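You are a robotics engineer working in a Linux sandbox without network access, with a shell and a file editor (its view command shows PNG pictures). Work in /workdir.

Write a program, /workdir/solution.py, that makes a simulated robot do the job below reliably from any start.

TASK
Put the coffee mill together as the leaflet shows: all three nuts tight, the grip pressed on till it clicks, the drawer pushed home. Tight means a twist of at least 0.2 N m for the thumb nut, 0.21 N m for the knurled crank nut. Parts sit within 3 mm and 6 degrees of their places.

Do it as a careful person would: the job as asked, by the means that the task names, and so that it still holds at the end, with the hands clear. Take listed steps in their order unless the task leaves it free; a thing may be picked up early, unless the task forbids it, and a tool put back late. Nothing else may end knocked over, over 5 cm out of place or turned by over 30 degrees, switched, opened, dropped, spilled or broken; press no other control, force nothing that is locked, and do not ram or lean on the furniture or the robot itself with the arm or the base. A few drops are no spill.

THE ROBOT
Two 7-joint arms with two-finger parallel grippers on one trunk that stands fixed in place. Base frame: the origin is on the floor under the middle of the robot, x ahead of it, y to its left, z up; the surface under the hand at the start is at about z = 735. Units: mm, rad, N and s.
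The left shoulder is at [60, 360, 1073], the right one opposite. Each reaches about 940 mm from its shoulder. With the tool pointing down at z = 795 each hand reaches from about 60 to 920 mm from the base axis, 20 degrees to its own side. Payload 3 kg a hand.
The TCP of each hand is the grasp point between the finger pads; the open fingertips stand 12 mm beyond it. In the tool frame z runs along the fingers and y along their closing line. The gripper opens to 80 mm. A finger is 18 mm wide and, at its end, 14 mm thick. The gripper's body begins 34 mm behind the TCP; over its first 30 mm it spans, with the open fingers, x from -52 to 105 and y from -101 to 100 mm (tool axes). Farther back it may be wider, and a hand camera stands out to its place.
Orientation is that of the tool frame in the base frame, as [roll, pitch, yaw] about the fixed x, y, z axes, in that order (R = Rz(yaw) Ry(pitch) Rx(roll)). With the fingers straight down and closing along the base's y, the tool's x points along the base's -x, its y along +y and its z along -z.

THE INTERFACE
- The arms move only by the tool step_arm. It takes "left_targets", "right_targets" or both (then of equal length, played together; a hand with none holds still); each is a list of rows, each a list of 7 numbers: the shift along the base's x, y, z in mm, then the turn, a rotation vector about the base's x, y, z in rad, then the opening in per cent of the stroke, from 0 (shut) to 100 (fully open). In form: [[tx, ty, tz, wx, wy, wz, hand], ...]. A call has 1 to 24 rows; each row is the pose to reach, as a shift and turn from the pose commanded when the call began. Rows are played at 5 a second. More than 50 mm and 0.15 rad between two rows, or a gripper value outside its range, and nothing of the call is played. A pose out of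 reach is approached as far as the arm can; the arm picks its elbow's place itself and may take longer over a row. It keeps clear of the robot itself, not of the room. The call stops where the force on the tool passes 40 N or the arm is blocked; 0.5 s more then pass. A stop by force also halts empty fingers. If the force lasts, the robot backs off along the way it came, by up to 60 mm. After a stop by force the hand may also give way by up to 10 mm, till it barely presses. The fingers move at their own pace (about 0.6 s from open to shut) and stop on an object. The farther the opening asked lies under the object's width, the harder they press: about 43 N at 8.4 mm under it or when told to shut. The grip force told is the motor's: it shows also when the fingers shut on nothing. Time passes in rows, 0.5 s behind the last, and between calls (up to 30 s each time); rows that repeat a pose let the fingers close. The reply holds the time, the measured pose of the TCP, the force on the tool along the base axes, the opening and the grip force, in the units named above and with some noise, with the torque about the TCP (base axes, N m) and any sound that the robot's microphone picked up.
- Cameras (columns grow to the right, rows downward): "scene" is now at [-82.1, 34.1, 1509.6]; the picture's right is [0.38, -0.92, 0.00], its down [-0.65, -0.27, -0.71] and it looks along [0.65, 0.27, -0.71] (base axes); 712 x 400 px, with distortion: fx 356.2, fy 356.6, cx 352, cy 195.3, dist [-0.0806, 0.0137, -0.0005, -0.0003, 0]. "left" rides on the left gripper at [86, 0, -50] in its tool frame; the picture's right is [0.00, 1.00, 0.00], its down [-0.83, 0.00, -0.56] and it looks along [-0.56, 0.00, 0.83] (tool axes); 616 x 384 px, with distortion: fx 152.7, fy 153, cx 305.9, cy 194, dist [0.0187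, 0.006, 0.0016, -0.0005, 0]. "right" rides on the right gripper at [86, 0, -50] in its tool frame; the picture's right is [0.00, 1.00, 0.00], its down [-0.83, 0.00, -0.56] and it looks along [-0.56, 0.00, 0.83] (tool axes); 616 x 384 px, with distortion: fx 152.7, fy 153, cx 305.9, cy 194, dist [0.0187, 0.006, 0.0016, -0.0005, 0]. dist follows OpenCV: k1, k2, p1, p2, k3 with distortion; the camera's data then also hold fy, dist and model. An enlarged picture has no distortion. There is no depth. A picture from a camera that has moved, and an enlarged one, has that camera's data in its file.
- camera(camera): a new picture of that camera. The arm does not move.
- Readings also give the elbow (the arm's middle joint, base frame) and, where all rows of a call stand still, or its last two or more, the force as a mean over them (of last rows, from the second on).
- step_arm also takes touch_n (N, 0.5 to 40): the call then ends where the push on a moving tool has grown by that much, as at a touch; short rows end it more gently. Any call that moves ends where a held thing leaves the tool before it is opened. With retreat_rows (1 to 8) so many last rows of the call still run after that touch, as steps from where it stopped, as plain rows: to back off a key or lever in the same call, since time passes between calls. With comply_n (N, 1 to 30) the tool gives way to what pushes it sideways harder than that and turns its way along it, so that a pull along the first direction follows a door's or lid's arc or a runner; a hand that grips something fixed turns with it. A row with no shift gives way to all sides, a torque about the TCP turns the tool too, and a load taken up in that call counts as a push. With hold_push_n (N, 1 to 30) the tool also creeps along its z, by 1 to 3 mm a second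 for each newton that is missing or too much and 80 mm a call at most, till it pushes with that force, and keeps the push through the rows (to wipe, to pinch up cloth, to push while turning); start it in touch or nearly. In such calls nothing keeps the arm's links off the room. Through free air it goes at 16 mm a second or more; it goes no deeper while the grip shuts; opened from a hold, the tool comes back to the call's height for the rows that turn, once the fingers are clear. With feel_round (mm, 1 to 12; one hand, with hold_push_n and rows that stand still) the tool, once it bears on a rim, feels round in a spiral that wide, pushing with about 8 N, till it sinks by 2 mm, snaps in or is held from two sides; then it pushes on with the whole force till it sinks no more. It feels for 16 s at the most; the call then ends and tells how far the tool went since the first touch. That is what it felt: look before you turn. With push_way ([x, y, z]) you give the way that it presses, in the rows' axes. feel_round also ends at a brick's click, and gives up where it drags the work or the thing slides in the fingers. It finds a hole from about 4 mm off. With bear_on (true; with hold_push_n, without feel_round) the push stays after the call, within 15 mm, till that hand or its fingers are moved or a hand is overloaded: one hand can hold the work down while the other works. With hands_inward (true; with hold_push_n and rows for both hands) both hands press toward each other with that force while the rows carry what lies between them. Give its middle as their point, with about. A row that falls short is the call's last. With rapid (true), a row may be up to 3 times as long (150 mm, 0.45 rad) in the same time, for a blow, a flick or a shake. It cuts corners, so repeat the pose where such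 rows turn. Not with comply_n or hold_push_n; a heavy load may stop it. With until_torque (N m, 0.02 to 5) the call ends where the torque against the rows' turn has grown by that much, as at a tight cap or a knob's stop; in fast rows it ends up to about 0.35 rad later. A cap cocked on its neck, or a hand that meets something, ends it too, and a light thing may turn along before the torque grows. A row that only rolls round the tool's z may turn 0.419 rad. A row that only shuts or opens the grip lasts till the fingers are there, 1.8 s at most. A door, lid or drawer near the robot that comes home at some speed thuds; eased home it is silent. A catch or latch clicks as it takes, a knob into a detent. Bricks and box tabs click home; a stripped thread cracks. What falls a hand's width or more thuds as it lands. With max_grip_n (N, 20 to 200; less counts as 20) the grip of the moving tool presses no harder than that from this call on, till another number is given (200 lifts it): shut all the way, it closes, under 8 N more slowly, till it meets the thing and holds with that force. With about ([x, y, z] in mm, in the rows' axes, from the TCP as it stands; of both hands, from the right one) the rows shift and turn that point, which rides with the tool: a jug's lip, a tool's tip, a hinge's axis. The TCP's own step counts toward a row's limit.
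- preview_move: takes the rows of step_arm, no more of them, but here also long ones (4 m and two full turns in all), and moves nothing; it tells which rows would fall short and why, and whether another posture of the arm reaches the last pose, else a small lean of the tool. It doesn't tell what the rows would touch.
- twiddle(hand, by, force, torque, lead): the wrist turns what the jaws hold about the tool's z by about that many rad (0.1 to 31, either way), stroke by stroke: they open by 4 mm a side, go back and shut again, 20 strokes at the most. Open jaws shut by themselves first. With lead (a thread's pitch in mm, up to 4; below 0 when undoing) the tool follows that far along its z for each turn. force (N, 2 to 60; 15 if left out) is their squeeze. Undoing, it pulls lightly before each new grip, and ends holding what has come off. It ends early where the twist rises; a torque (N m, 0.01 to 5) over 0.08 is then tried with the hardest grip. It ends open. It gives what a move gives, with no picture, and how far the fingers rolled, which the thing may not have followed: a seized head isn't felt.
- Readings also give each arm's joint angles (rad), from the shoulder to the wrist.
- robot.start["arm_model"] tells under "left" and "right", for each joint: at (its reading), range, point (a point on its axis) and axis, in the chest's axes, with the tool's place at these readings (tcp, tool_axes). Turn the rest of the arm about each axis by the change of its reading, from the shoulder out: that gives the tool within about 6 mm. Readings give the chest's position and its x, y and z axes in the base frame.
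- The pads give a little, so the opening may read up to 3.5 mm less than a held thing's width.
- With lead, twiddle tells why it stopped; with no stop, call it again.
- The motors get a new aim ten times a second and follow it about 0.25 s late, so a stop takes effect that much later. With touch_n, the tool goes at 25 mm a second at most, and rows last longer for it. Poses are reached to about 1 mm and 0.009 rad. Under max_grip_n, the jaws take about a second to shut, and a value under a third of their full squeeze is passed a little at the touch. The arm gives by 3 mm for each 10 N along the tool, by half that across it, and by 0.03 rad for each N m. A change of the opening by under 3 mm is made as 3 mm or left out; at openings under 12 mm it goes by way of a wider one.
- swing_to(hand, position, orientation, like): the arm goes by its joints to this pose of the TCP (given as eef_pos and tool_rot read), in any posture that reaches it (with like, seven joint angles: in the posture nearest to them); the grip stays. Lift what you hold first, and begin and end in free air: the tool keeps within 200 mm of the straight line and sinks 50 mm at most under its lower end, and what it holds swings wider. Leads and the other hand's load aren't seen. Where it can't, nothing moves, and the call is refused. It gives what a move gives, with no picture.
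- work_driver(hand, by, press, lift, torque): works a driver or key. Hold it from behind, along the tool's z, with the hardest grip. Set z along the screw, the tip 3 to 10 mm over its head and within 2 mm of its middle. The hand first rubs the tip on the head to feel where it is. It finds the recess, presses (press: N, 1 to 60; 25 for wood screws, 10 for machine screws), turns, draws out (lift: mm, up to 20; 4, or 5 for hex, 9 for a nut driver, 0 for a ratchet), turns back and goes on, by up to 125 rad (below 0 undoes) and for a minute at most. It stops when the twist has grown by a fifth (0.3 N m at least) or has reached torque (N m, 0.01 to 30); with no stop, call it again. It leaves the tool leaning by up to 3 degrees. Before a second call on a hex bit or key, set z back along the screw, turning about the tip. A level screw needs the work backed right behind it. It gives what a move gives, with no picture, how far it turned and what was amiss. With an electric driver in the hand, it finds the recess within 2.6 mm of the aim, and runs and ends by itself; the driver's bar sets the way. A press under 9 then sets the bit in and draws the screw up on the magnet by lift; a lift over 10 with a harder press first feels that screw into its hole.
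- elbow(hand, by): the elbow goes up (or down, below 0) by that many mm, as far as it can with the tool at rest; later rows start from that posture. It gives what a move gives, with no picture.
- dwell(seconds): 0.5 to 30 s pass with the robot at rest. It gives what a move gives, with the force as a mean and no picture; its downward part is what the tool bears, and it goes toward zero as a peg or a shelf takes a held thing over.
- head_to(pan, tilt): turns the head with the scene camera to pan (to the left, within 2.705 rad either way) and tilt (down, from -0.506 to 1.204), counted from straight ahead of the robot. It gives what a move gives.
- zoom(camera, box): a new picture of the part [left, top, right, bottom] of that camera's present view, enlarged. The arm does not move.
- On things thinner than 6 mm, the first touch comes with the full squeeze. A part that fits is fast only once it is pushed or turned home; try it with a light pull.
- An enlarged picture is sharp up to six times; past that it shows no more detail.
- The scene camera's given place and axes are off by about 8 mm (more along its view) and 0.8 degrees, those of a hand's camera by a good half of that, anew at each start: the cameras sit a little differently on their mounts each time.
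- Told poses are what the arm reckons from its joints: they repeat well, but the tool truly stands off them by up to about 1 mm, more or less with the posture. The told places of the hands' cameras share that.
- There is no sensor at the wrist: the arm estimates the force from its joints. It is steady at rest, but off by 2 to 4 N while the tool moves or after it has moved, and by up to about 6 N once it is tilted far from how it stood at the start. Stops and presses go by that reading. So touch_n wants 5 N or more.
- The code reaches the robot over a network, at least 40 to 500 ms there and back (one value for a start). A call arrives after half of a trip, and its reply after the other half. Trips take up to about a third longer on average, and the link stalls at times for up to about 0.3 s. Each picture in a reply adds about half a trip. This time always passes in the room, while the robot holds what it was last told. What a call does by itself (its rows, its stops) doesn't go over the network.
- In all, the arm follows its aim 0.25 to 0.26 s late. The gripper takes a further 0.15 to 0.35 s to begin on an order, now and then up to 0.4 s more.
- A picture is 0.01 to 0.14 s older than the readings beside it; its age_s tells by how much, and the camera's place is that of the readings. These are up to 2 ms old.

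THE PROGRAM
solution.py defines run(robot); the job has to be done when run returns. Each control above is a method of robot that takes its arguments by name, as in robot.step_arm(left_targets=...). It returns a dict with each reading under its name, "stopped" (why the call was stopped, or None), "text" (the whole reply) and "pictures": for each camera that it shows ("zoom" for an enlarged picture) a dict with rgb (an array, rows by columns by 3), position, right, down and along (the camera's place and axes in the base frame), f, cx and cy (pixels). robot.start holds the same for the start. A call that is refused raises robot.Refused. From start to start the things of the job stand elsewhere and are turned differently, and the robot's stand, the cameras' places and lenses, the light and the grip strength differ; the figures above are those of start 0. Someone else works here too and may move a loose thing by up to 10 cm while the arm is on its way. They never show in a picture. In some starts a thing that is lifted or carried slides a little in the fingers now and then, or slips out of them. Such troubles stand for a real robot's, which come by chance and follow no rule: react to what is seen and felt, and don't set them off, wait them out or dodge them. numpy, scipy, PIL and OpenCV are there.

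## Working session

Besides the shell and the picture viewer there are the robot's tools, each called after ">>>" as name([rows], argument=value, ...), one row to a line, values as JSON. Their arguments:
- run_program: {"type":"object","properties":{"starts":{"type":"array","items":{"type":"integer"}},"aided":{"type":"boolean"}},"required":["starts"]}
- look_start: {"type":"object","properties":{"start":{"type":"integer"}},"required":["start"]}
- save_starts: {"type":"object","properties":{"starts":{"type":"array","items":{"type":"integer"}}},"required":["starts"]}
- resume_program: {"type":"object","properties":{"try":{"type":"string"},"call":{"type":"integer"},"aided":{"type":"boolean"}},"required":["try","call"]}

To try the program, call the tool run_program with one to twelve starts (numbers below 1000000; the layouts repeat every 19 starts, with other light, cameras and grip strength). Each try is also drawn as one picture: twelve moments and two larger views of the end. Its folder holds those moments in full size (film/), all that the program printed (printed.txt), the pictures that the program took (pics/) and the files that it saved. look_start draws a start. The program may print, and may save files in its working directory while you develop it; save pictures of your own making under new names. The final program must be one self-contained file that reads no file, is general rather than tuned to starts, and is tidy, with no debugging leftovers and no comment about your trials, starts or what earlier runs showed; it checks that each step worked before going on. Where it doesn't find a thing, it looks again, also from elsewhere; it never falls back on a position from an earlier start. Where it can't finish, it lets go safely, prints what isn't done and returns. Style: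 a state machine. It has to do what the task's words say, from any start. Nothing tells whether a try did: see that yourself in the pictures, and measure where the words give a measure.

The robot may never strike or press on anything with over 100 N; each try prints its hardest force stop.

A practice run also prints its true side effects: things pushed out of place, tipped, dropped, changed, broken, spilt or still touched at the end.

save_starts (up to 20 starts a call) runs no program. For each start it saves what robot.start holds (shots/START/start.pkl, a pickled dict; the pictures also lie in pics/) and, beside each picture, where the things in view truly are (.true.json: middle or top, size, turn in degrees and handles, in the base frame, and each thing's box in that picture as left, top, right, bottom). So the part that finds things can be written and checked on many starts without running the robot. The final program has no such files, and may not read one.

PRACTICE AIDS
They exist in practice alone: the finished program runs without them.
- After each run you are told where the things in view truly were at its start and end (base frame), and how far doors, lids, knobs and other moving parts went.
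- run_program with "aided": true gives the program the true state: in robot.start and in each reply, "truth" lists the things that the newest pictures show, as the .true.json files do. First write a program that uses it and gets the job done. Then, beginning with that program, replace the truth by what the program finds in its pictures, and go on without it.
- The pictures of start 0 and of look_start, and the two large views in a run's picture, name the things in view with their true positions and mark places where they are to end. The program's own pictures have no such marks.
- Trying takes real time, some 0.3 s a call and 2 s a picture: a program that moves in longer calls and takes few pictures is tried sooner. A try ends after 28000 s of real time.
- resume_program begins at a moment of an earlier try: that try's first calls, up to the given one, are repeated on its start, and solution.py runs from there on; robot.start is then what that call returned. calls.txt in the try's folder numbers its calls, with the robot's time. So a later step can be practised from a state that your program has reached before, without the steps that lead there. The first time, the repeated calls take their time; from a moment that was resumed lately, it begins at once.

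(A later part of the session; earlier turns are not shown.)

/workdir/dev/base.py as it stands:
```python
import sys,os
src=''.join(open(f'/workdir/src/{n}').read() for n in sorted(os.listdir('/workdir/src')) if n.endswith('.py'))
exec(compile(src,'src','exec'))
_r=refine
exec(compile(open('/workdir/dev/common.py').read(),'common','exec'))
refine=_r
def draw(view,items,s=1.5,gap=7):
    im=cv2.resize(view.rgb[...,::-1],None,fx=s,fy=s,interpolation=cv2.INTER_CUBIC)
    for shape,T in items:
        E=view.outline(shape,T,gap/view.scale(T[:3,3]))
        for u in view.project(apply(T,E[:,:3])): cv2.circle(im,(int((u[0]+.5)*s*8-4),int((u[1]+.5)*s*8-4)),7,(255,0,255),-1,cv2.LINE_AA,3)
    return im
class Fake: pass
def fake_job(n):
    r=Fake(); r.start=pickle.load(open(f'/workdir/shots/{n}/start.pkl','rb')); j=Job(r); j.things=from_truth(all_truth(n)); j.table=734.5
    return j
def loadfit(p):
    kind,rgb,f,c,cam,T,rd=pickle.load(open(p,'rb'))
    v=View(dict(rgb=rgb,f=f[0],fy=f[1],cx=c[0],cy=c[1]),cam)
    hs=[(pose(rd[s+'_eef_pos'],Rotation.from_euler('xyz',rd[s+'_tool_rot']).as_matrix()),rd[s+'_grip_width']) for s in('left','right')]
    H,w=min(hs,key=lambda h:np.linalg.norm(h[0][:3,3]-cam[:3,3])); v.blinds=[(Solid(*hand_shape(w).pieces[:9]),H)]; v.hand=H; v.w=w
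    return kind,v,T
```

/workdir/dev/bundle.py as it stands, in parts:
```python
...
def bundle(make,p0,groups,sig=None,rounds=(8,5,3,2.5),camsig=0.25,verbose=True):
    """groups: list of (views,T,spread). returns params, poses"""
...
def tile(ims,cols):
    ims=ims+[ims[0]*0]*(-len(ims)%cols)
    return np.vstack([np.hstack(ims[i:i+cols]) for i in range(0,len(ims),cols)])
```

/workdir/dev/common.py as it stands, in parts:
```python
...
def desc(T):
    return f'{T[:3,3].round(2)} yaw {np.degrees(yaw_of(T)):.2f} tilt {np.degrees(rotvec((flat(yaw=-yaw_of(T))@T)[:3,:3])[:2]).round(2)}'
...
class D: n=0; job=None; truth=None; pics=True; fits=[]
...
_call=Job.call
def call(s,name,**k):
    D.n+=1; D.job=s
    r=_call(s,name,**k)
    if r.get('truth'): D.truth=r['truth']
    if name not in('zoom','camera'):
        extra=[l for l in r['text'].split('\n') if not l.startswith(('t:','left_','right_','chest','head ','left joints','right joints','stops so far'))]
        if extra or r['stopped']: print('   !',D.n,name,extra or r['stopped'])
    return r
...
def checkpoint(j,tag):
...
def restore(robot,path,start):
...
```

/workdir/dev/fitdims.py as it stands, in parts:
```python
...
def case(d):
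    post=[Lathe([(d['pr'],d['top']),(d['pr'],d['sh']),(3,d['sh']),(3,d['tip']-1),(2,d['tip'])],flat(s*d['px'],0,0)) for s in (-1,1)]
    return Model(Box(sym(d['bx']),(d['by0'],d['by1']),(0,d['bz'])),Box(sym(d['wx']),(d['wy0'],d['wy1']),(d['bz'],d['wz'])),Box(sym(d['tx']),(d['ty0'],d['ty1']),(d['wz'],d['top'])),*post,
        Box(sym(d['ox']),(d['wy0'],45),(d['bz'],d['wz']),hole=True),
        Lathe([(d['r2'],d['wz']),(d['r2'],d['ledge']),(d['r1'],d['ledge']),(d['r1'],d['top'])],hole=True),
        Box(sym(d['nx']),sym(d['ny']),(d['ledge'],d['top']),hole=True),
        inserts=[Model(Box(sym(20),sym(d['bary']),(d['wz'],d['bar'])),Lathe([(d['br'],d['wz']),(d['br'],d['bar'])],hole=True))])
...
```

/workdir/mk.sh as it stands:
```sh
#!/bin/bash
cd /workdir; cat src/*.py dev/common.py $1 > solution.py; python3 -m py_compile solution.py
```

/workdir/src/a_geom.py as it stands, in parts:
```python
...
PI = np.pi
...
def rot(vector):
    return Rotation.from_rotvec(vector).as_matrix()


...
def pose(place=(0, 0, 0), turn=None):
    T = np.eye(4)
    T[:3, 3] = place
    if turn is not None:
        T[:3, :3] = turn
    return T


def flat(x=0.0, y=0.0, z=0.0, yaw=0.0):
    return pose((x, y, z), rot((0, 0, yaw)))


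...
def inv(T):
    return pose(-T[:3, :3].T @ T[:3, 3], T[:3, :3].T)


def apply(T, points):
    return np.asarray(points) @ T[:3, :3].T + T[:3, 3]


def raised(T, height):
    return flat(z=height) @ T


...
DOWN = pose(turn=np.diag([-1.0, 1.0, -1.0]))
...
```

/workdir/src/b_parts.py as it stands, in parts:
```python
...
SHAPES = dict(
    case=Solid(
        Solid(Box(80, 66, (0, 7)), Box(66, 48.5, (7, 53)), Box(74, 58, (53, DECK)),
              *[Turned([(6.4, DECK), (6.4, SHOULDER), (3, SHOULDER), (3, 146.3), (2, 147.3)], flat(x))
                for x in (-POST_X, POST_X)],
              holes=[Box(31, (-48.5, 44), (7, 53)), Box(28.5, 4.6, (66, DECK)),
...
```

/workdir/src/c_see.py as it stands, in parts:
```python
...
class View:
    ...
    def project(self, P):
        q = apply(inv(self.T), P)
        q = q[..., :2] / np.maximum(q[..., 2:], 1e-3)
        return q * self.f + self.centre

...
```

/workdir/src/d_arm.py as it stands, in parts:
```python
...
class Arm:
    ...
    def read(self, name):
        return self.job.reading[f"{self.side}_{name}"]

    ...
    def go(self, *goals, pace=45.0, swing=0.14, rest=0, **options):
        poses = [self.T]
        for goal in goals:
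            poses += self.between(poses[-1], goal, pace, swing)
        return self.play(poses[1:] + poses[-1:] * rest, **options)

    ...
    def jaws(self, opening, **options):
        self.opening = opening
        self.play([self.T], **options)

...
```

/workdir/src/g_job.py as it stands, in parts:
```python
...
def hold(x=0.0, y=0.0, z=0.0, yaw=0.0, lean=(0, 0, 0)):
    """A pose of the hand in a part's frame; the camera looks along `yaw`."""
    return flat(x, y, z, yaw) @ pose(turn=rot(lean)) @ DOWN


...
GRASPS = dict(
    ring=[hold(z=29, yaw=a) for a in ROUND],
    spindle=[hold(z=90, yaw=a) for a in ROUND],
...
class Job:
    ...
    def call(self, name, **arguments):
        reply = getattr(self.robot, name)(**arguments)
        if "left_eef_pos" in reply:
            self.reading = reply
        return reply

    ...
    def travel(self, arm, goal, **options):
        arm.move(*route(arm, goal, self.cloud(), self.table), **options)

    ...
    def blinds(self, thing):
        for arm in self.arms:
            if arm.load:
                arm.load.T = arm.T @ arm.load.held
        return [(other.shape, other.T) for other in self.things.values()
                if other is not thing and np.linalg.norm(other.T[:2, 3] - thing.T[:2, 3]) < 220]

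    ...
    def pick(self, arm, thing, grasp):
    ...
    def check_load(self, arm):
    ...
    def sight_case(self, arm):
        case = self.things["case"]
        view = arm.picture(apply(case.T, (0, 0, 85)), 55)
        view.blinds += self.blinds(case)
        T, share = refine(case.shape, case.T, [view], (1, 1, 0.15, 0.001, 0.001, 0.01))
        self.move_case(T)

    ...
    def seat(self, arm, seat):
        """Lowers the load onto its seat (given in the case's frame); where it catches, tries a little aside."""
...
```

>>> resume_program(try="010_start2", call=20)

```text
start 2: the program ran to its end; ended at 136 s after 99 calls; force stops 0; side effects: cmill ring is still touched; picture: runs/012_start2/film.png
truly, at the start (base frame, mm): coffee mill case middle [626.0, 311.0, 808.0], turned -163.0 degrees; ring burr middle [459.0, 700.0, 748.0], turned 71.0 degrees; burr spindle middle [654.0, 555.0, 804.0], turned -89.0 degrees; brass mill hopper middle [611.0, 743.0, 757.0], turned 163.0 degrees; bearing bridge middle [479.0, 548.0, 740.0], turned 78.0 degrees; mill crank middle [637.0, -55.0, 748.0], turned -12.0 degrees; wooden mill drawer middle [436.0, 376.0, 754.0], turned 177.0 degrees; thumb nut middle [584.0, 64.0, 742.0], turned 51.0 degrees; thumb nut middle [718.0, 156.0, 742.0], turned -121.0 degrees; knurled crank nut middle [396.0, 183.0, 745.0], turned 21.0 degrees; crank grip middle [458.0, 85.0, 752.0], turned -107.0 degrees; table up button middle [345.0, -10.0, 692.0], slid to -0.0 (shut 0.0, open 2.0); table down button middle [345.0, -53.0, 692.0], slid to -0.0 (shut 0.0, open 2.0); spindle block middle [654.0, 555.0, 742.0], turned -89.0 degrees
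truly, at the end (base frame, mm): coffee mill case middle [621.0, 307.0, 808.0], turned -168.0 degrees; ring burr middle [620.0, 308.0, 834.0], turned 10.0 degrees; burr spindle middle [654.0, 555.0, 804.0], turned -89.0 degrees; brass mill hopper middle [611.0, 743.0, 757.0], turned 163.0 degrees; bearing bridge middle [479.0, 548.0, 740.0], turned 78.0 degrees; mill crank middle [637.0, -55.0, 748.0], turned -12.0 degrees; wooden mill drawer middle [436.0, 376.0, 754.0], turned 177.0 degrees; thumb nut middle [584.0, 64.0, 742.0], turned 51.0 degrees; thumb nut middle [718.0, 156.0, 742.0], turned -121.0 degrees; knurled crank nut middle [396.0, 183.0, 745.0], turned 21.0 degrees; crank grip middle [458.0, 85.0, 752.0], turned -107.0 degrees; sit-stand table top middle [696.0, 395.0, 688.0], slid to -0.0 (shut 0.0, open 400.0); spindle block middle [654.0, 555.0, 742.0], turned -89.0 degrees; coffee mill leaflet middle [826.0, 669.0, 868.0], turned -97.0 degrees; table up button middle [345.0, -10.0, 692.0], slid to -0.0 (shut 0.0, open 2.0)
truly, parts that move: table up button slides from 0 (shut) to 2 (open) mm: -0 at the start, -0 to -0 on the way, -0 at the end; table down button slides from 0 (shut) to 2 (open) mm: -0 at the start, -0 to -0 on the way, -0 at the end; sit-stand table top slides from 0 (shut) to 400 (open) mm: -0 at the start, -0 to -0 on the way, -0 at the end
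t [-0.12  0.22] share 0.86 | moved [0.09 0.08 0.07] yaw 0.21 tilt [-0.17 -0.33]
>> aim (0, 1.4) first [ 0.13  1.49 15.29] wig [ 0.34  1.99 14.69] then [ 0.36  1.55 14.3 ] [ 0.36  1.55 14.3 ] yaw -0.25 tilt [-0.12  0.34] held [-2.94  2.85 27.65] yaw -43.12 tilt [  0.12 -24.26]
   [102] fit ring [621.35 310.15 819.89] yaw 13.56 tilt [-0.18 -0.08] share 0.85 | moved [ 0.25 -0.18  0.04] yaw 0.11 tilt [-0.19 -0.36]
   [103] fit case [620.92 306.8  734.38] yaw -167.38 tilt [-0.12 -0.17] share 0.81 | moved [ 1.4   1.04 -0.06] yaw -1.30 tilt [-0.02  0.01]
   ! 105 step_arm ["stopped in row 6 (left hand): the force on the tool changed by as much as was asked; the commanded pose now lies on the row's line, as far along as the tool got"]
   ! 107 step_arm ["stopped in row 3 (left hand): the force on the tool changed by as much as was asked; the commanded pose now lies on the row's line, as far along as the tool got"]
   [108] fit ring [621.91 305.2  813.43] yaw 12.30 tilt [-1.37 -1.37] share 0.92 | moved [ 0.25 -0.09  0.18] yaw -0.26 tilt [-1.42 -1.61]
>> aim (0, -1.4) first [ 0.56 -1.93 13.07] wig [-0.23 -1.28 12.95] then [ 0.25 -1.65 12.77] [ 0.5  -1.74 12.96] yaw -0.20 tilt [-1.56 -1.58] held [-2.43  2.25 27.61] yaw -42.85 tilt [  0.07 -22.11]
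   [110] fit ring [622.15 305.36 820.38] yaw 12.53 tilt [-1.26 -1.82] share 0.86 | moved [ 0.49 -0.47 -0.09] yaw 0.30 tilt [-0.04 -0.08]
   [111] fit case [620.87 306.66 734.35] yaw -167.68 tilt [-0.13 -0.18] share 0.83 | moved [ 0.08  0.13 -0.02] yaw -0.31 tilt [-0.01 -0.  ]
   ! 113 step_arm ["stopped in row 7 (left hand): the force on the tool changed by as much as was asked; the commanded pose now lies on the row's line, as far along as the tool got"]
   ! 115 step_arm ["stopped in row 3 (left hand): the force on the tool changed by as much as was asked; the commanded pose now lies on the row's line, as far along as the tool got"]
   [116] fit ring [619.44 307.47 812.36] yaw 11.45 tilt [3.69 3.81] share 0.93 | moved [-1.89  1.85  0.34] yaw -0.91 tilt [3.66 3.87]
>> aim (0, 0) first [-0.58 -0.41 12.92] wig [ 0.18 -0.24 12.36] then [ 0.55 -0.7  11.56] [-1.35  1.16 11.87] yaw -0.74 tilt [3.51 3.59] held [-2.82  2.58 27.13] yaw -42.21 tilt [ -0.08 -27.35]
   [118] fit ring [620.01 308.08 819.65] yaw 11.55 tilt [3.26 3.39] share 0.88 | moved [ 0.57 -0.62 -0.03] yaw 0.10 tilt [-0.44 -0.42]
   [119] fit case [620.8  306.78 734.17] yaw -167.57 tilt [-0.13 -0.16] share 0.66 | moved [ 0.04 -0.14 -0.19] yaw 0.12 tilt [-0.    0.02]
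```

```bash
cd /workdir && head -3 runs/010_start2/calls.txt; grep -E '>>|fit case' runs/012_start2/printed.txt | sed 's/share.*//' | cut -c1-220
```

```text
1 2.0 s step_arm
2 2.1 s zoom
3 2.2 s zoom
   [23] fit case [626.15 311.05 734.37] yaw -163.19 tilt [-0.01 -0.23] 
>> aim (0, 0) first [ 0.65  0.27 12.48] wig [-0.55  0.33 11.98] then [-0.35  0.06 11.58] [-1.52  1.24 11.66] yaw 0.09 tilt [2.99 3.6 ] held [-0.71  0.74 28.59] yaw -44.91 tilt [-0.04 -4.83]
   [31] fit case [625.84 311.27 734.35] yaw -163.01 tilt [-0.01 -0.22] 
>> aim (0, 0) first [ 1.33 -0.16 12.66] wig [-0.65  0.17 12.56] then [-0.18 -0.27 12.16] [-1.35  0.9  12.23] yaw -0.11 tilt [3.24 3.36] held [-1.26  1.24 28.46] yaw -44.78 tilt [ 0.01 -9.65]
   [39] fit case [625.6  310.84 734.38] yaw -163.10 tilt [-0.03 -0.21] 
>> aim (0, 0) first [ 0.48  0.94 13.16] wig [-0.48  0.51 12.54] then [ 0.9  -0.87 10.85] [-1.21  1.15 11.16] yaw -0.22 tilt [5.76 5.53] held [-1.94  1.91 28.05] yaw -44.63 tilt [  0.12 -17.55]
   [47] fit case [625.26 311.24 734.41] yaw -163.10 tilt [-0.04 -0.21] 
>> aim (0.9, 0) first [ 1.48 -0.45 12.9 ] wig [ 0.3   0.26 12.6 ] then [ 0.93 -0.77 11.4 ] [-0.79  0.96 11.63] yaw -0.64 tilt [4.13 4.52] held [-2.36  2.3  27.77] yaw -44.27 tilt [  0.12 -22.  ]
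   [55] fit case [625.33 311.02 734.36] yaw -162.98 tilt [-0.06 -0.2 ] 
>> aim (-0.9, 0) first [-0.3   0.3  13.29] wig [ 0.08  0.47 12.35] then [ 0.22  0.22 12.15] [-1.19  1.64 12.38] yaw -0.85 tilt [3.01 3.07] held [-2.54  2.44 27.46] yaw -43.88 tilt [  0.08 -25.28]
   [63] fit case [625.67 311.46 734.29] yaw -163.05 tilt [-0.06 -0.2 ] 
>> aim (0, 0.9) first [-0.23  0.42 16.21] wig [ 0.1   1.36 16.74] then [ 0.54  0.98 15.34] [ 1.17  0.46 15.26] yaw -1.43 tilt [-0.26 -0.25] held [-3.17  2.82 27.56] yaw -42.24 tilt [  0.04 -25.09]
   [71] fit case [624.53 309.89 734.24] yaw -164.46 tilt [-0.07 -0.21] 
>> aim (0, -0.9) first [ 0.74 -0.72 12.87] wig [-0.31 -0.75 11.88] then [-0.41 -0.79 10.85] [-1.05 -0.35 10.93] yaw 0.49 tilt [-0.23 -0.1 ] held [-2.32  2.18 27.53] yaw -42.60 tilt [  0.11 -24.49]
   [79] fit case [622.8  309.74 734.39] yaw -164.99 tilt [-0.07 -0.19] 
>> aim (1.4, 0) first [ 1.98 -0.57 13.46] wig [ 1.5  -0.2  13.34] then [ 1.31 -0.15 13.44] [ 1.31 -0.15 13.44] yaw 0.05 tilt [0.03 0.22] held [-2.94  2.85 27.65] yaw -43.12 tilt [  0.12 -24.26]
   [87] fit case [622.44 309.27 734.4 ] yaw -165.36 tilt [-0.09 -0.18] 
>> aim (-1.4, 0) first [-1.17 -0.19 17.34] wig [-1.48  0.12 16.23] then [-1.33 -0.24 15.22] [-1.33 -0.24 15.22] yaw 0.25 tilt [-0.25  0.48] held [-2.94  2.85 27.65] yaw -43.12 tilt [  0.12 -24.26]
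   [95] fit case [622.03 308.15 734.43] yaw -166.08 tilt [-0.11 -0.18] 
>> aim (0, 1.4) first [ 0.13  1.49 15.29] wig [ 0.34  1.99 14.69] then [ 0.36  1.55 14.3 ] [ 0.36  1.55 14.3 ] yaw -0.25 tilt [-0.12  0.34] held [-2.94  2.85 27.65] yaw -43.12 tilt [  0.12 -24.26]
   [103] fit case [620.92 306.8  734.38] yaw -167.38 tilt [-0.12 -0.17] 
>> aim (0, -1.4) first [ 0.56 -1.93 13.07] wig [-0.23 -1.28 12.95] then [ 0.25 -1.65 12.77] [ 0.5  -1.74 12.96] yaw -0.20 tilt [-1.56 -1.58] held [-2.43  2.25 27.61] yaw -42.85 tilt [  0.07 -22.11]
   [111] fit case [620.87 306.66 734.35] yaw -167.68 tilt [-0.13 -0.18] 
>> aim (0, 0) first [-0.58 -0.41 12.92] wig [ 0.18 -0.24 12.36] then [ 0.55 -0.7  11.56] [-1.35  1.16 11.87] yaw -0.74 tilt [3.51 3.59] held [-2.82  2.58 27.13] yaw -42.21 tilt [ -0.08 -27.35]
   [119] fit case [620.8  306.78 734.17] yaw -167.57 tilt [-0.13 -0.16] 
```

```bash
cd /workdir && ls runs/012_start2 | grep pkl | head -12 | tr '\n' ' ' && cat > /tmp/t.py <<'E'
exec(open('/workdir/dev/bundle.py').read())
import glob
ims=[]
for f,cf in (('010_start2/f029_ring','010_start2/f023_case'),('010_start2/f043_ring','010_start2/f023_case'),('012_start2/f028_ring','012_start2/f023_case'),('010_start2/f046_ring','010_start2/f023_case')):
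    k,v,T=loadfit(f'/workdir/runs/{f}.pkl'); C=loadfit(f'/workdir/runs/{cf}.pkl')[2]
    im=draw(v,[],3); v.blinds.append((SHAPES['ring'],T)); im=draw(v,[(SHAPES['case'],C)],3,gap=4)
    c=(v.project(apply(C,(0,0,82)))*3).astype(int); x=np.clip(c[0]-500,0,1848-1000); y=np.clip(c[1]-400,0,1152-600); ims.append(im[y:y+600,x:x+1000])
cv2.imwrite('/tmp/m.png',tile(ims,2))
E
python3 /tmp/t.py
```

```text
f022_ring.pkl f023_case.pkl f028_ring.pkl f030_ring.pkl f031_case.pkl f036_ring.pkl f038_ring.pkl f039_case.pkl f044_ring.pkl f046_ring.pkl f047_case.pkl f052_ring.pkl 
```

View /tmp/m.png

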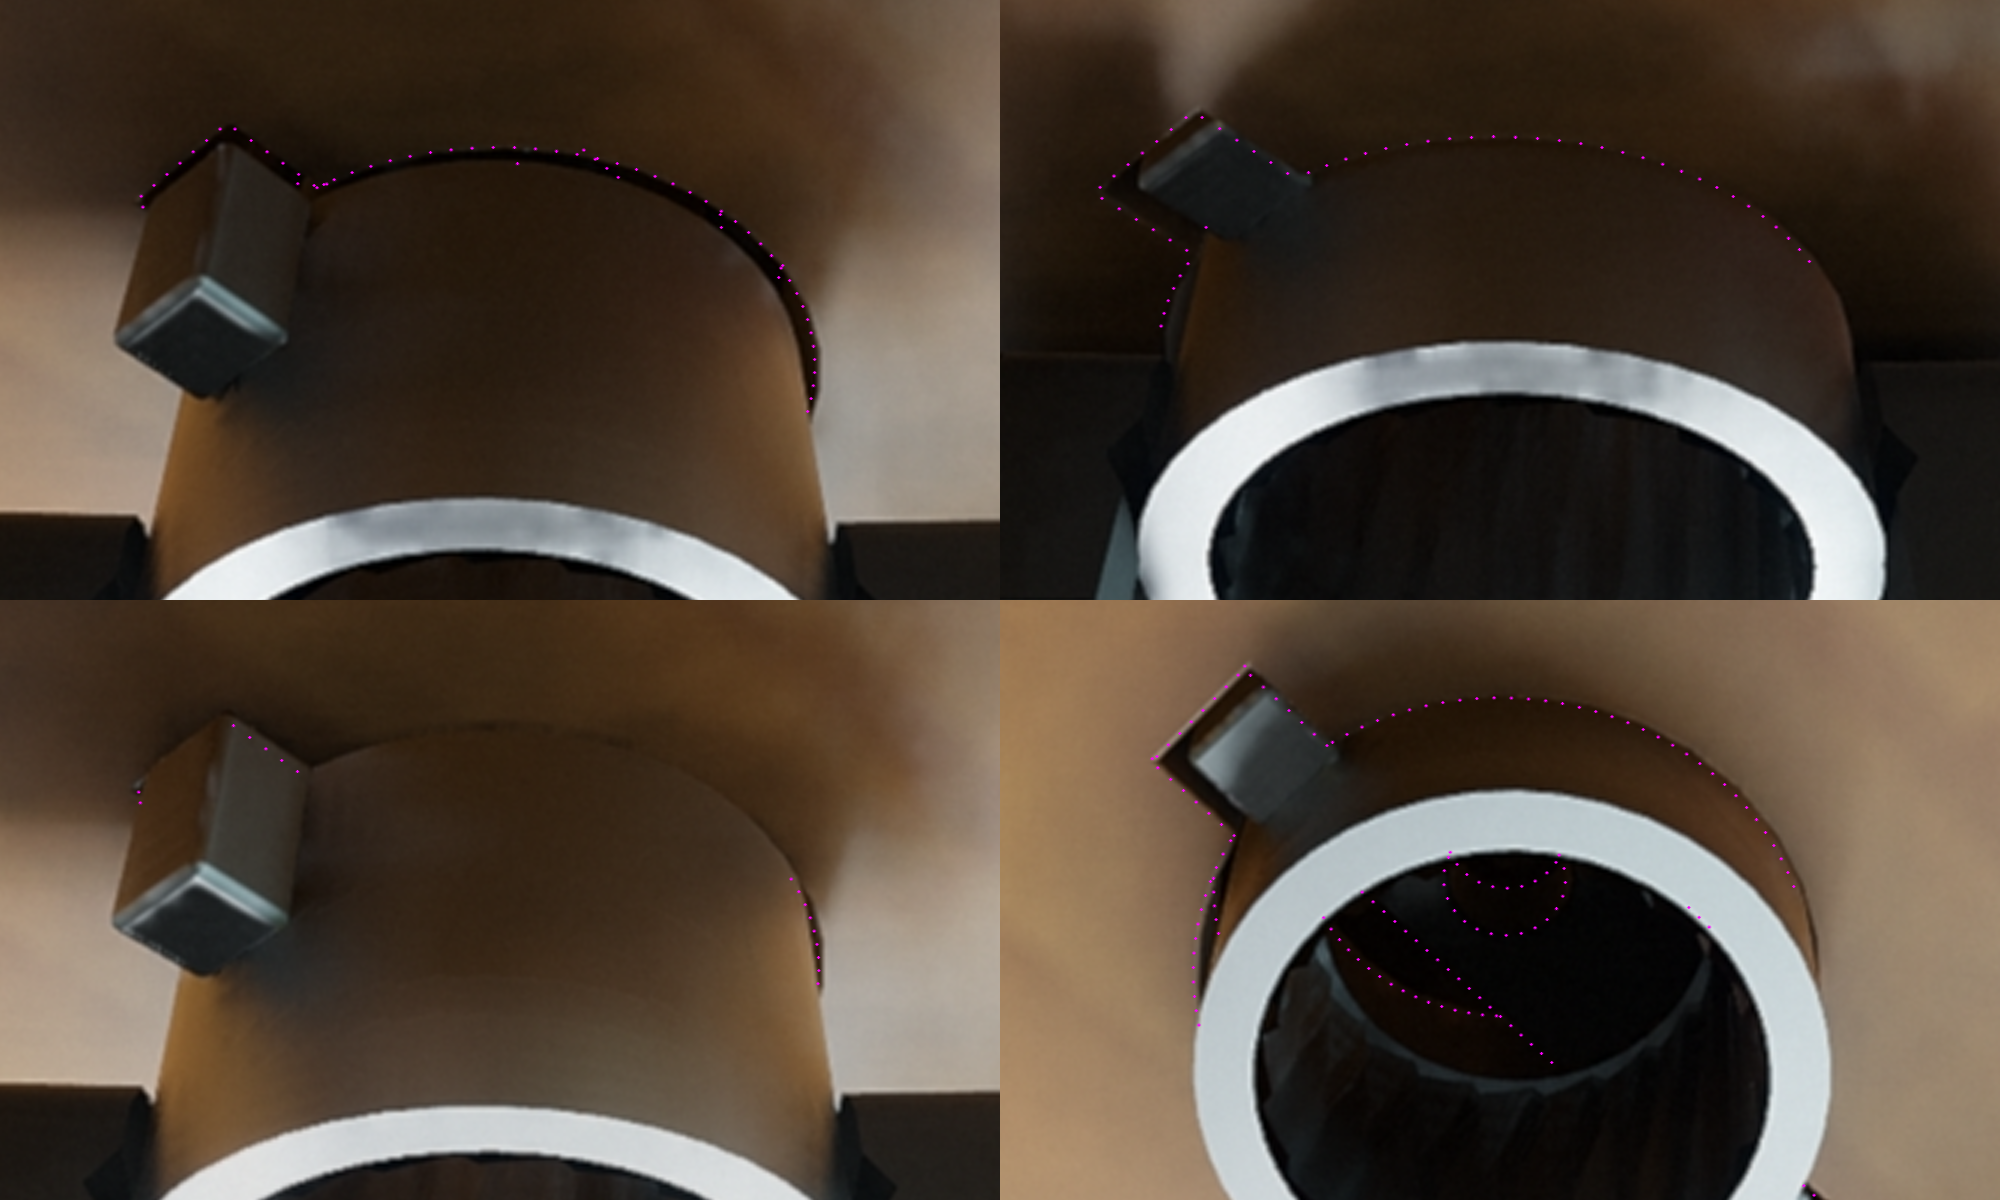

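```bash
cd /workdir && sed -i 's/^def call(s,name,\*\*k):/def call(s,name,**k):/; s/print(.   !.,D.n,name,extra or r\[.stopped.\])/print("   !",D.n,name,str(extra or r["stopped"]).replace("the force on the tool changed by as much as was asked; the commanded pose now lies on the row'"'"'s line, as far along as the tool got","TOUCH")[:260])/' dev/common.py && grep -n TOUCH dev/common.py && cat > dev/e8.py <<'E'
def run(robot):
    j=restore(robot,'010_start2/ck020.pkl',2); a,b=j.arms; D.pics=False
    th=a.load; case=j.things['case']; seat=flat(z=66.7,yaw=PI); H0=th.held.copy()
    j.travel(a,raised(case.T@seat@inv(th.held),20)); j.check_load(a); j.sight_case(a)
    def where(): return inv(case.T@seat)@a.T@th.held
    for e in [(0,0),(0,0),(.7,0),(-.7,0),(0,.7),(0,-.7),(.7,.7),(-.7,-.7),(.7,-.7),(-.7,.7),(0,0)]:
        def at(x,z,t): return case.T@seat@pose((x+e[0],e[1],z),rot((0,-np.radians(t),0)))@inv(th.held)
        a.go(at(1.5,20,8))
        a.go(at(1.5,14.2,8),at(-1.2,14,8),pace=1,swing=.012); s=f'aim {e} dip {where()[:3,3]}'
        a.go(at(-1,11.2,4),at(-.5,8.7,1),at(0,-2,0),pace=1,swing=.012,touch_n=9); w=where(); s+=f' end {w[:3,3]}'
        j.check_load(a); print('>>',s,desc(where()),'held',desc(inv(th.held)@DOWN))
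        if where()[2,3]<2:
            a.jaws(50); a.go(th.T@inv(H0)); a.jaws(0); th.held=H0.copy()
        a.go(raised(a.T,20-where()[2,3]),pace=6); j.check_load(a); j.sight_case(a)
E
./mk.sh dev/e8.py
```

```text
30:        if extra or r['stopped']: print("   !",D.n,name,str(extra or r["stopped"]).replace("the force on the tool changed by as much as was asked; the commanded pose now lies on the row's line, as far along as the tool got","TOUCH")[:260])
```

>>> resume_program(try="010_start2", call=20)

```text
start 2: the program ran to its end; ended at 153 s after 96 calls; force stops 0; side effects: cmill ring is still touched; picture: runs/013_start2/film.png
truly, at the start (base frame, mm): coffee mill case middle [626.0, 311.0, 808.0], turned -163.0 degrees; ring burr middle [459.0, 700.0, 748.0], turned 71.0 degrees; burr spindle middle [654.0, 555.0, 804.0], turned -89.0 degrees; brass mill hopper middle [611.0, 743.0, 757.0], turned 163.0 degrees; bearing bridge middle [479.0, 548.0, 740.0], turned 78.0 degrees; mill crank middle [637.0, -55.0, 748.0], turned -12.0 degrees; wooden mill drawer middle [436.0, 376.0, 754.0], turned 177.0 degrees; thumb nut middle [584.0, 64.0, 742.0], turned 51.0 degrees; thumb nut middle [718.0, 156.0, 742.0], turned -121.0 degrees; knurled crank nut middle [396.0, 183.0, 745.0], turned 21.0 degrees; crank grip middle [458.0, 85.0, 752.0], turned -107.0 degrees; table up button middle [345.0, -10.0, 692.0], slid to -0.0 (shut 0.0, open 2.0); table down button middle [345.0, -53.0, 692.0], slid to -0.0 (shut 0.0, open 2.0); spindle block middle [654.0, 555.0, 742.0], turned -89.0 degrees
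truly, at the end (base frame, mm): coffee mill case middle [622.0, 309.0, 808.0], turned -163.0 degrees; ring burr middle [622.0, 309.0, 837.0], turned 16.0 degrees; burr spindle middle [654.0, 555.0, 804.0], turned -89.0 degrees; brass mill hopper middle [611.0, 743.0, 757.0], turned 163.0 degrees; bearing bridge middle [479.0, 548.0, 740.0], turned 78.0 degrees; mill crank middle [637.0, -55.0, 748.0], turned -12.0 degrees; wooden mill drawer middle [436.0, 376.0, 754.0], turned 177.0 degrees; thumb nut middle [584.0, 64.0, 742.0], turned 51.0 degrees; thumb nut middle [718.0, 156.0, 742.0], turned -121.0 degrees; knurled crank nut middle [396.0, 183.0, 745.0], turned 21.0 degrees; crank grip middle [458.0, 85.0, 752.0], turned -107.0 degrees; sit-stand table top middle [696.0, 395.0, 688.0], slid to -0.0 (shut 0.0, open 400.0); spindle block middle [654.0, 555.0, 742.0], turned -89.0 degrees; coffee mill leaflet middle [826.0, 669.0, 868.0], turned -97.0 degrees
truly, parts that move: table up button slides from 0 (shut) to 2 (open) mm: -0 at the start, -0 to -0 on the way, -0 at the end; table down button slides from 0 (shut) to 2 (open) mm: -0 at the start, -0 to -0 on the way, -0 at the end; sit-stand table top slides from 0 (shut) to 400 (open) mm: -0 at the start, -0 to -0 on the way, -0 at the end
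4 -3.35] share 0.93 | moved [ 0.89 -0.83  0.08] yaw -0.11 tilt [-2.54 -2.67]
>> aim (-0.7, -0.7) dip [-0.08 -0.2  14.59] end [-2.08 -0.54 11.23] [-1.19 -1.39 11.34] yaw -0.26 tilt [-2.88 -3.55] held [-0.29  0.32 27.45] yaw -44.83 tilt [-0.06  3.58]
   [90] fit ring [621.91 307.61 821.02] yaw 16.45 tilt [-3.12 -3.07] share 0.74 | moved [ 0.17 -0.2  -0.14] yaw -0.10 tilt [-0.37 -0.29]
   [91] fit case [622.83 309.5  734.43] yaw -163.11 tilt [-0.07 -0.15] share 0.85 | moved [1.43 0.33 0.  ] yaw 0.03 tilt [-0.01  0.02]
   ! 94 step_arm ["stopped in row 13 (left hand): TOUCH"]
   [95] fit ring [622.82 308.67 813.17] yaw 16.39 tilt [-0.74 -2.08] share 0.92 | moved [ 0.26 -0.26 -0.  ] yaw -0.15 tilt [-0.82 -0.86]
>> aim (0.7, -0.7) dip [-0.28 -0.69 14.32] end [-0.6  -0.56 11.93] [-0.33 -0.83 11.94] yaw -0.37 tilt [-0.88 -2.27] held [-0.15  0.19 27.46] yaw -44.68 tilt [-0.08  4.77]
   [97] fit ring [622.64 307.79 821.27] yaw 16.50 tilt [-1.07 -1.69] share 0.88 | moved [ 0.19 -0.21 -0.11] yaw 0.09 tilt [-0.2  -0.13]
   [98] fit case [622.61 309.15 734.38] yaw -163.15 tilt [-0.08 -0.15] share 0.87 | moved [ 0.31  0.27 -0.05] yaw -0.04 tilt [-0.  0.]
   ! 101 step_arm ["stopped in row 13 (left hand): TOUCH"]
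   [102] fit ring [621.91 310.65 813.78] yaw 17.04 tilt [1.71 0.06] share 0.91 | moved [-0.54  0.51  0.03] yaw -0.04 tilt [1.56 1.65]
>> aim (-0.7, 0.7) dip [ 0.12  0.87 15.87] end [ 0.22  1.1  12.57] [-0.32  1.61 12.58] yaw 0.31 tilt [ 1.57 -0.12] held [-0.4   0.43 27.43] yaw -44.64 tilt [-0.03  2.49]
   [104] fit ring [621.76 310.77 820.39] yaw 17.08 tilt [1.65 0.03] share 0.86 | moved [ 0.12 -0.13 -0.09] yaw 0.04 tilt [-0.06 -0.04]
   [105] fit case [622.52 309.64 734.29] yaw -163.17 tilt [-0.08 -0.15] share 0.78 | moved [-0.05 -0.49 -0.09] yaw -0.02 tilt [0. 0.]
   [110] fit ring [621.53 309.03 801.09] yaw 16.63 tilt [0.16 0.21] share 0.91 | moved [-0.08  0.08  0.02] yaw -0.01 tilt [0.11 0.11]
>> aim (0, 0) dip [ 0.03 -0.1  14.42] end [-1.09 -0.41 -0.02] [-1.09 -0.41 -0.02] yaw -0.07 tilt [-0.1  -0.09] held [-0.4   0.43 27.43] yaw -44.64 tilt [-0.03  2.49]
   [115] fit ring [621.71 308.83 821.07] yaw 16.52 tilt [-0.87 -0.97] share 0.37 | moved [ 0.19 -0.32 -0.28] yaw 0.09 tilt [-1.19 -0.92]
   [115] fit ring [621.5  308.94 823.39] yaw 16.53 tilt [ 0.05 -0.03] share 0.88 | moved [-1.4   1.25  1.02] yaw 0.10 tilt [-0.27  0.03]
   [116] fit case [621.85 309.16 734.33] yaw -163.12 tilt [-0.09 -0.14] share 0.81 | moved [0.77 0.26 0.04] yaw 0.05 tilt [-0.01  0.01]
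```

```bash
cd /workdir && grep -E '>>|fit case' runs/013_start2/printed.txt | sed 's/tilt.*share.*//' | cut -c1-220
```

```text
   [23] fit case [626.6  310.73 734.49] yaw -162.83 
>> aim (0, 0) dip [-0.14  1.04 13.45] end [-0.74 -0.19 11.97] [-0.74 -0.19 11.97] yaw 0.09 tilt [ 0.09 -1.72] held [-0.3   0.34 28.65] yaw -44.84 tilt [-0.04 -0.35]
   [30] fit case [625.73 311.09 734.38] yaw -163.27 
>> aim (0, 0) dip [-0.42  0.05 13.86] end [-1.47  0.86  9.66] [ 0.59 -1.05 10.15] yaw -0.27 tilt [-4.84 -6.6 ] held [ 0.48 -0.41 28.36] yaw -44.63 tilt [-0.29  7.53]
   [37] fit case [625.8  310.97 734.39] yaw -162.95 
>> aim (0.7, 0) dip [-0.36 -0.1  15.1 ] end [ 0.76 -0.27 -0.23] [ 0.76 -0.27 -0.23] yaw -0.05 tilt [ 0.08 -0.17] held [ 0.26 -0.15 28.55] yaw -44.35 tilt [-0.4  5.8]
   [48] fit case [625.5  310.65 734.42] yaw -162.86 
>> aim (-0.7, 0) dip [-0.17 -0.2  14.46] end [-1.28 -0.22 -0.01] [-1.28 -0.22 -0.01] yaw -0.39 tilt [-0.13 -0.18] held [-0.17  0.19 26.59] yaw -44.74 tilt [-0.22 -0.24]
   [59] fit case [624.85 310.24 734.4 ] yaw -163.00 
>> aim (0, 0.7) dip [ 0.48  0.77 15.71] end [ 0.17  0.66 12.6 ] [-0.53  1.31 12.69] yaw -0.04 tilt [ 1.75 -0.34] held [-1.28  1.38 26.78] yaw -45.82 tilt [-0.33 -2.96]
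   [66] fit case [624.77 310.42 734.39] yaw -163.15 
>> aim (0, -0.7) dip [-0.13 -1.36 14.09] end [-1.74 -0.55 11.14] [-0.98 -1.32 11.31] yaw -0.12 tilt [-1.75 -3.42] held [-1.03  1.12 26.74] yaw -45.90 tilt [-0.35  0.15]
   [73] fit case [624.18 309.95 734.42] yaw -163.10 
>> aim (0.7, 0.7) dip [-0.13 -0.08 13.72] end [-0.45  0.2  -0.08] [-0.45  0.2  -0.08] yaw -0.12 tilt [ 0.05 -0.07] held [-1.08  1.19 26.86] yaw -45.86 tilt [-0.32  1.05]
   [84] fit case [624.1  310.23 734.42] yaw -163.14 
>> aim (-0.7, -0.7) dip [-0.08 -0.2  14.59] end [-2.08 -0.54 11.23] [-1.19 -1.39 11.34] yaw -0.26 tilt [-2.88 -3.55] held [-0.29  0.32 27.45] yaw -44.83 tilt [-0.06  3.58]
   [91] fit case [622.83 309.5  734.43] yaw -163.11 
>> aim (0.7, -0.7) dip [-0.28 -0.69 14.32] end [-0.6  -0.56 11.93] [-0.33 -0.83 11.94] yaw -0.37 tilt [-0.88 -2.27] held [-0.15  0.19 27.46] yaw -44.68 tilt [-0.08  4.77]
   [98] fit case [622.61 309.15 734.38] yaw -163.15 
>> aim (-0.7, 0.7) dip [ 0.12  0.87 15.87] end [ 0.22  1.1  12.57] [-0.32  1.61 12.58] yaw 0.31 tilt [ 1.57 -0.12] held [-0.4   0.43 27.43] yaw -44.64 tilt [-0.03  2.49]
   [105] fit case [622.52 309.64 734.29] yaw -163.17 
>> aim (0, 0) dip [ 0.03 -0.1  14.42] end [-1.09 -0.41 -0.02] [-1.09 -0.41 -0.02] yaw -0.07 tilt [-0.1  -0.09] held [-0.4   0.43 27.43] yaw -44.64 tilt [-0.03  2.49]
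   [116] fit case [621.85 309.16 734.33] yaw -163.12 
```

```bash
cd /workdir && sed -i 's/ring=\[hold(z=29/ring=[hold(z=20/' src/g_job.py && cat > dev/e8.py <<'E'
def run(robot):
    j=restore(robot,'008_start2/ck010.pkl',2); a,b=j.arms; D.pics=False
    th=j.things['ring']; case=j.things['case']; seat=flat(z=66.7,yaw=PI)
    j.pick(a,th,hold(z=20,yaw=-PI/4)); H0=th.held.copy(); checkpoint(j,'picked')
    j.travel(a,raised(case.T@seat@inv(th.held),20)); j.check_load(a); j.sight_case(a)
    def where(): return inv(case.T@seat)@a.T@th.held
    for e,f in [((0,0),5),((.7,0),5),((-.7,0),5),((0,.7),5),((0,-.7),5),((0,0),8),((.7,0),8),((-.7,0),8),((0,.7),8),((0,-.7),8),((0,0),3),((.7,0),3)]:
        def at(z): return case.T@seat@pose((e[0],e[1],z))@inv(th.held)
        a.go(at(18)); a.go(at(14.5),pace=1); s=f'aim {e} {f}N from {where()[:3,3]}'; t=j.reading['t']
        r=j.call('step_arm',left_targets=[[0,0,0,0,0,0,0]]*4,hold_push_n=f,feel_round=2); s+=f" {j.reading['t']-t:.1f}s end {where()[:3,3]}"
        j.check_load(a); print('>>',s,desc(where()),'held',desc(inv(th.held)@DOWN),str(r['stopped'])[27:70])
        if where()[2,3]<7:
            a.go(raised(a.T,1)); a.jaws(50); th.T=case.T@seat; a.go(raised(th.T@inv(H0),7.5)); a.jaws(0); th.held=inv(a.T)@th.T
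            a.go(raised(a.T,7.5),pace=2); a.go(raised(a.T,12),pace=2)
            a.go(case.T@flat(0,33,100)@seat@flat(z=-66.7)@inv(th.held)); a.go(raised(a.T,-21),pace=2,touch_n=6); th.T=a.T@th.held
            a.jaws(50); a.go(raised(th.T@inv(H0),0)); a.jaws(0); th.held=H0.copy(); a.go(raised(a.T,7)); j.check_load(a); a.go(at(20))
        else: a.go(raised(a.T,20-where()[2,3]),pace=6)
        j.check_load(a); j.sight_case(a)
E
./mk.sh dev/e8.py
```

```text
(no output)
```

>>> resume_program(try="008_start2", call=10)

```text
start 2: the program ran to its end; ended at 303 s after 176 calls; force stops 0; side effects: cmill ring is still touched; picture: runs/014_start2/film.png
truly, at the start (base frame, mm): coffee mill case middle [626.0, 311.0, 808.0], turned -163.0 degrees; ring burr middle [459.0, 700.0, 748.0], turned 71.0 degrees; burr spindle middle [654.0, 555.0, 804.0], turned -89.0 degrees; brass mill hopper middle [611.0, 743.0, 757.0], turned 163.0 degrees; bearing bridge middle [479.0, 548.0, 740.0], turned 78.0 degrees; mill crank middle [637.0, -55.0, 748.0], turned -12.0 degrees; wooden mill drawer middle [436.0, 376.0, 754.0], turned 177.0 degrees; thumb nut middle [584.0, 64.0, 742.0], turned 51.0 degrees; thumb nut middle [718.0, 156.0, 742.0], turned -121.0 degrees; knurled crank nut middle [396.0, 183.0, 745.0], turned 21.0 degrees; crank grip middle [458.0, 85.0, 752.0], turned -107.0 degrees; table up button middle [345.0, -10.0, 692.0], slid to -0.0 (shut 0.0, open 2.0); table down button middle [345.0, -53.0, 692.0], slid to -0.0 (shut 0.0, open 2.0); spindle block middle [654.0, 555.0, 742.0], turned -89.0 degrees
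truly, at the end (base frame, mm): coffee mill case middle [618.0, 315.0, 808.0], turned -170.0 degrees; ring burr middle [626.0, 318.0, 834.0], turned 3.0 degrees; burr spindle middle [654.0, 555.0, 804.0], turned -89.0 degrees; brass mill hopper middle [611.0, 743.0, 757.0], turned 163.0 degrees; bearing bridge middle [479.0, 548.0, 740.0], turned 78.0 degrees; mill crank middle [637.0, -55.0, 748.0], turned -12.0 degrees; wooden mill drawer middle [436.0, 376.0, 754.0], turned 177.0 degrees; thumb nut middle [584.0, 64.0, 742.0], turned 51.0 degrees; thumb nut middle [718.0, 156.0, 742.0], turned -121.0 degrees; knurled crank nut middle [396.0, 183.0, 745.0], turned 21.0 degrees; crank grip middle [458.0, 85.0, 752.0], turned -107.0 degrees; sit-stand table top middle [696.0, 395.0, 688.0], slid to -0.0 (shut 0.0, open 400.0); spindle block middle [654.0, 555.0, 742.0], turned -89.0 degrees; coffee mill leaflet middle [826.0, 669.0, 868.0], turned -97.0 degrees
truly, parts that move: table up button slides from 0 (shut) to 2 (open) mm: -0 at the start, -0 to -0 on the way, -0 at the end; table down button slides from 0 (shut) to 2 (open) mm: -0 at the start, -0 to -0 on the way, -0 at the end; sit-stand table top slides from 0 (shut) to 400 (open) mm: -0 at the start, -0 to -0 on the way, -0 at the end
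.21  0.24] yaw -0.09 tilt [0.31 0.31]
>> aim (0, 0.7) 8N from [ 0.16  1.4  15.22] 9.0s end [-6.61  0.88 12.91] [-6.61  0.88 12.91] yaw -1.23 tilt [ 0.16 -0.34] held [-0.95  0.92 17.66] yaw -44.35 tilt [-0.12 -0.85] 
   [164] fit ring [619.03 315.21 817.16] yaw 11.02 tilt [0.21 0.1 ] share 0.75 | moved [-0.19  0.23  0.25] yaw -0.25 tilt [0.32 0.28]
   [165] fit case [625.45 316.45 734.29] yaw -169.04 tilt [ 0.01 -0.19] share 0.52 | moved [ 1.08 -0.1  -0.03] yaw -0.31 tilt [-0.01  0.  ]
   ! 168 step_arm ['the left tool went since the first touch: [-10.6, -1.7, -1.4]']
   [169] fit ring [616.31 314.57 814.13] yaw 11.65 tilt [ 0.75 -0.01] share 0.82 | moved [-0.13  0.14  0.62] yaw 0.14 tilt [0.53 0.58]
>> aim (0, -0.7) 8N from [ 0.08 -0.14 14.15] 15.2s end [-9.73  0.06 12.73] [-9.86  0.19 13.35] yaw 0.44 tilt [ 0.89 -0.11] held [-0.99  0.94 17.02] yaw -44.48 tilt [-0.08 -1.64] 
   [171] fit ring [613.29 315.58 815.82] yaw 11.48 tilt [0.86 0.11] share 0.74 | moved [ 0.02 -0.02 -0.01] yaw -0.05 tilt [-0.02 -0.01]
   [172] fit case [626.04 315.9  734.28] yaw -169.18 tilt [ 0.01 -0.19] share 0.44 | moved [-0.48  0.65  0.  ] yaw -0.15 tilt [-0. -0.]
   ! 175 step_arm ['the left tool went since the first touch: [-1.3, 1.9, 0.0]']
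   [176] fit ring [625.2  316.88 815.16] yaw 10.91 tilt [-0.09 -0.06] share 0.72 | moved [ 0.04 -0.02  0.01] yaw 0.01 tilt [ 0.02 -0.02]
>> aim (0, 0) 3N from [-0.1  -0.71 14.79] 17.0s end [-1.22  1.45 14.39] [-1.22  1.45 14.39] yaw -0.17 tilt [ 0.03 -0.16] held [-0.99  0.94 17.02] yaw -44.48 tilt [-0.08 -1.64] 
   [178] fit ring [626.37 316.51 819.64] yaw 11.11 tilt [-0.19  0.19] share 0.74 | moved [ 0.07 -0.06 -0.01] yaw 0.22 tilt [-0.   -0.01]
   [179] fit case [626.24 315.9  734.26] yaw -169.31 tilt [-0.01 -0.19] share 0.47 | moved [-0.2   0.05 -0.02] yaw -0.13 tilt [-0.02  0.  ]
   ! 182 step_arm ['the left tool went since the first touch: [-0.9, 2.6, 0.0]']
   [183] fit ring [625.99 318.86 814.92] yaw 10.23 tilt [0.08 0.07] share 0.73 | moved [-0.02  0.07  0.07] yaw 0.09 tilt [0.11 0.03]
>> aim (0.7, 0) 3N from [ 0.15  0.35 15.12] 17.4s end [-0.22  3.23 14.11] [-0.22  3.23 14.11] yaw -0.79 tilt [ 0.1  -0.08] held [-0.99  0.94 17.02] yaw -44.48 tilt [-0.08 -1.64] 
   [185] fit ring [626.25 318.15 820.22] yaw 11.16 tilt [ 0.   -0.02] share 0.73 | moved [-0.01  0.05  0.07] yaw 0.04 tilt [0.11 0.02]
   [186] fit case [626.39 316.   734.25] yaw -169.76 tilt [-0.02 -0.19] share 0.53 | moved [-0.16 -0.08 -0.02] yaw -0.45 tilt [-0.01  0.  ]
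```

```bash
cd /workdir && grep -E '>>|fit case|checkp' runs/014_start2/printed.txt | sed 's/tilt.*share.*//' | cut -c1-260
```

```text
=== checkpoint 21 picked
   [24] fit case [626.09 310.82 734.4 ] yaw -163.19 
>> aim (0, 0) 5N from [-0.49  0.71 14.45] 16.4s end [-4.14  0.76  6.23] [-3.97  0.69  5.5 ] yaw 0.33 tilt [0.18 0.02] held [-0.13  0.18 20.48] yaw -45.02 tilt [ 0.01 -0.37] ): it sank and bears again, or is held from
   [44] fit case [623.37 311.61 734.34] yaw -162.83 
>> aim (0.7, 0) 5N from [ 0.63  0.74 14.7 ] 7.4s end [-1.74  0.91  1.59] [ 0.07 -0.1   2.25] yaw 0.52 tilt [-2.98 -5.12] held [ 3.42 -3.47 28.69] yaw -45.56 tilt [0.09 4.24] ): it sank and bears again, or is held from
   [64] fit case [624.47 312.41 734.33] yaw -164.06 
>> aim (-0.7, 0) 5N from [-1.13 -0.7  15.18] 5.5s end [ 0.45 -0.08  4.58] [ 0.45 -0.08  4.58] yaw 0.61 tilt [0.04 0.17] held [-1.5   1.34 21.48] yaw -43.68 tilt [ 0.19 -0.48] ): it sank and bears again, or is held from
   [84] fit case [625.93 313.18 734.33] yaw -165.94 
>> aim (0, 0.7) 5N from [-0.86  0.58 14.34] 5.5s end [0.32 1.63 5.94] [0.32 1.63 5.94] yaw 0.38 tilt [0.48 0.01] held [-1.1   1.05 20.32] yaw -44.04 tilt [-0.15 -0.26] ): it sank and bears again, or is held from
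   [104] fit case [626.03 314.39 734.25] yaw -166.36 
>> aim (0, -0.7) 5N from [ 0.18 -0.69 14.66] 6.2s end [0.13 0.61 0.96] [-0.2   1.03  1.21] yaw -0.68 tilt [0.3  0.48] held [ 0.22 -0.21 25.04] yaw -44.79 tilt [ 0.31 -1.37] ): it sank and bears again, or is held from
   [124] fit case [626.98 316.17 734.23] yaw -167.30 
>> aim (0, 0) 8N from [ 0.1   0.8  14.84] 3.8s end [-0.54  0.45  4.93] [-1.03  0.89  5.18] yaw -1.20 tilt [0.64 0.31] held [-0.56  0.53 20.98] yaw -43.90 tilt [-0.18 -1.09] ): it sank and bears again, or is held from
   [144] fit case [629.09 316.38 734.28] yaw -168.68 
>> aim (0.7, 0) 8N from [ 0.75  0.21 14.7 ] 15.6s end [ 0.81  1.73 13.09] [ 0.81  1.73 13.09] yaw 0.69 tilt [0.02 0.04] held [-1.11  1.1  18.03] yaw -44.59 tilt [-0.02 -0.47] ): it sank and bears again, or is held from
   [151] fit case [628.12 317.74 734.27] yaw -168.85 
>> aim (-0.7, 0) 8N from [-0.7   0.08 15.1 ] 5.7s end [-2.69 -0.26 12.9 ] [-2.92  0.02 13.26] yaw -0.18 tilt [ 0.38 -0.31] held [-0.95  0.92 17.66] yaw -44.35 tilt [-0.12 -0.85] ): it sank and bears again, or is held from
   [158] fit case [626.53 316.56 734.31] yaw -168.72 
>> aim (0, 0.7) 8N from [ 0.16  1.4  15.22] 9.0s end [-6.61  0.88 12.91] [-6.61  0.88 12.91] yaw -1.23 tilt [ 0.16 -0.34] held [-0.95  0.92 17.66] yaw -44.35 tilt [-0.12 -0.85] 
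   [165] fit case [625.45 316.45 734.29] yaw -169.04 
>> aim (0, -0.7) 8N from [ 0.08 -0.14 14.15] 15.2s end [-9.73  0.06 12.73] [-9.86  0.19 13.35] yaw 0.44 tilt [ 0.89 -0.11] held [-0.99  0.94 17.02] yaw -44.48 tilt [-0.08 -1.64] 
   [172] fit case [626.04 315.9  734.28] yaw -169.18 
>> aim (0, 0) 3N from [-0.1  -0.71 14.79] 17.0s end [-1.22  1.45 14.39] [-1.22  1.45 14.39] yaw -0.17 tilt [ 0.03 -0.16] held [-0.99  0.94 17.02] yaw -44.48 tilt [-0.08 -1.64] 
   [179] fit case [626.24 315.9  734.26] yaw -169.31 
>> aim (0.7, 0) 3N from [ 0.15  0.35 15.12] 17.4s end [-0.22  3.23 14.11] [-0.22  3.23 14.11] yaw -0.79 tilt [ 0.1  -0.08] held [-0.99  0.94 17.02] yaw -44.48 tilt [-0.08 -1.64] 
   [186] fit case [626.39 316.   734.25] yaw -169.76 
```

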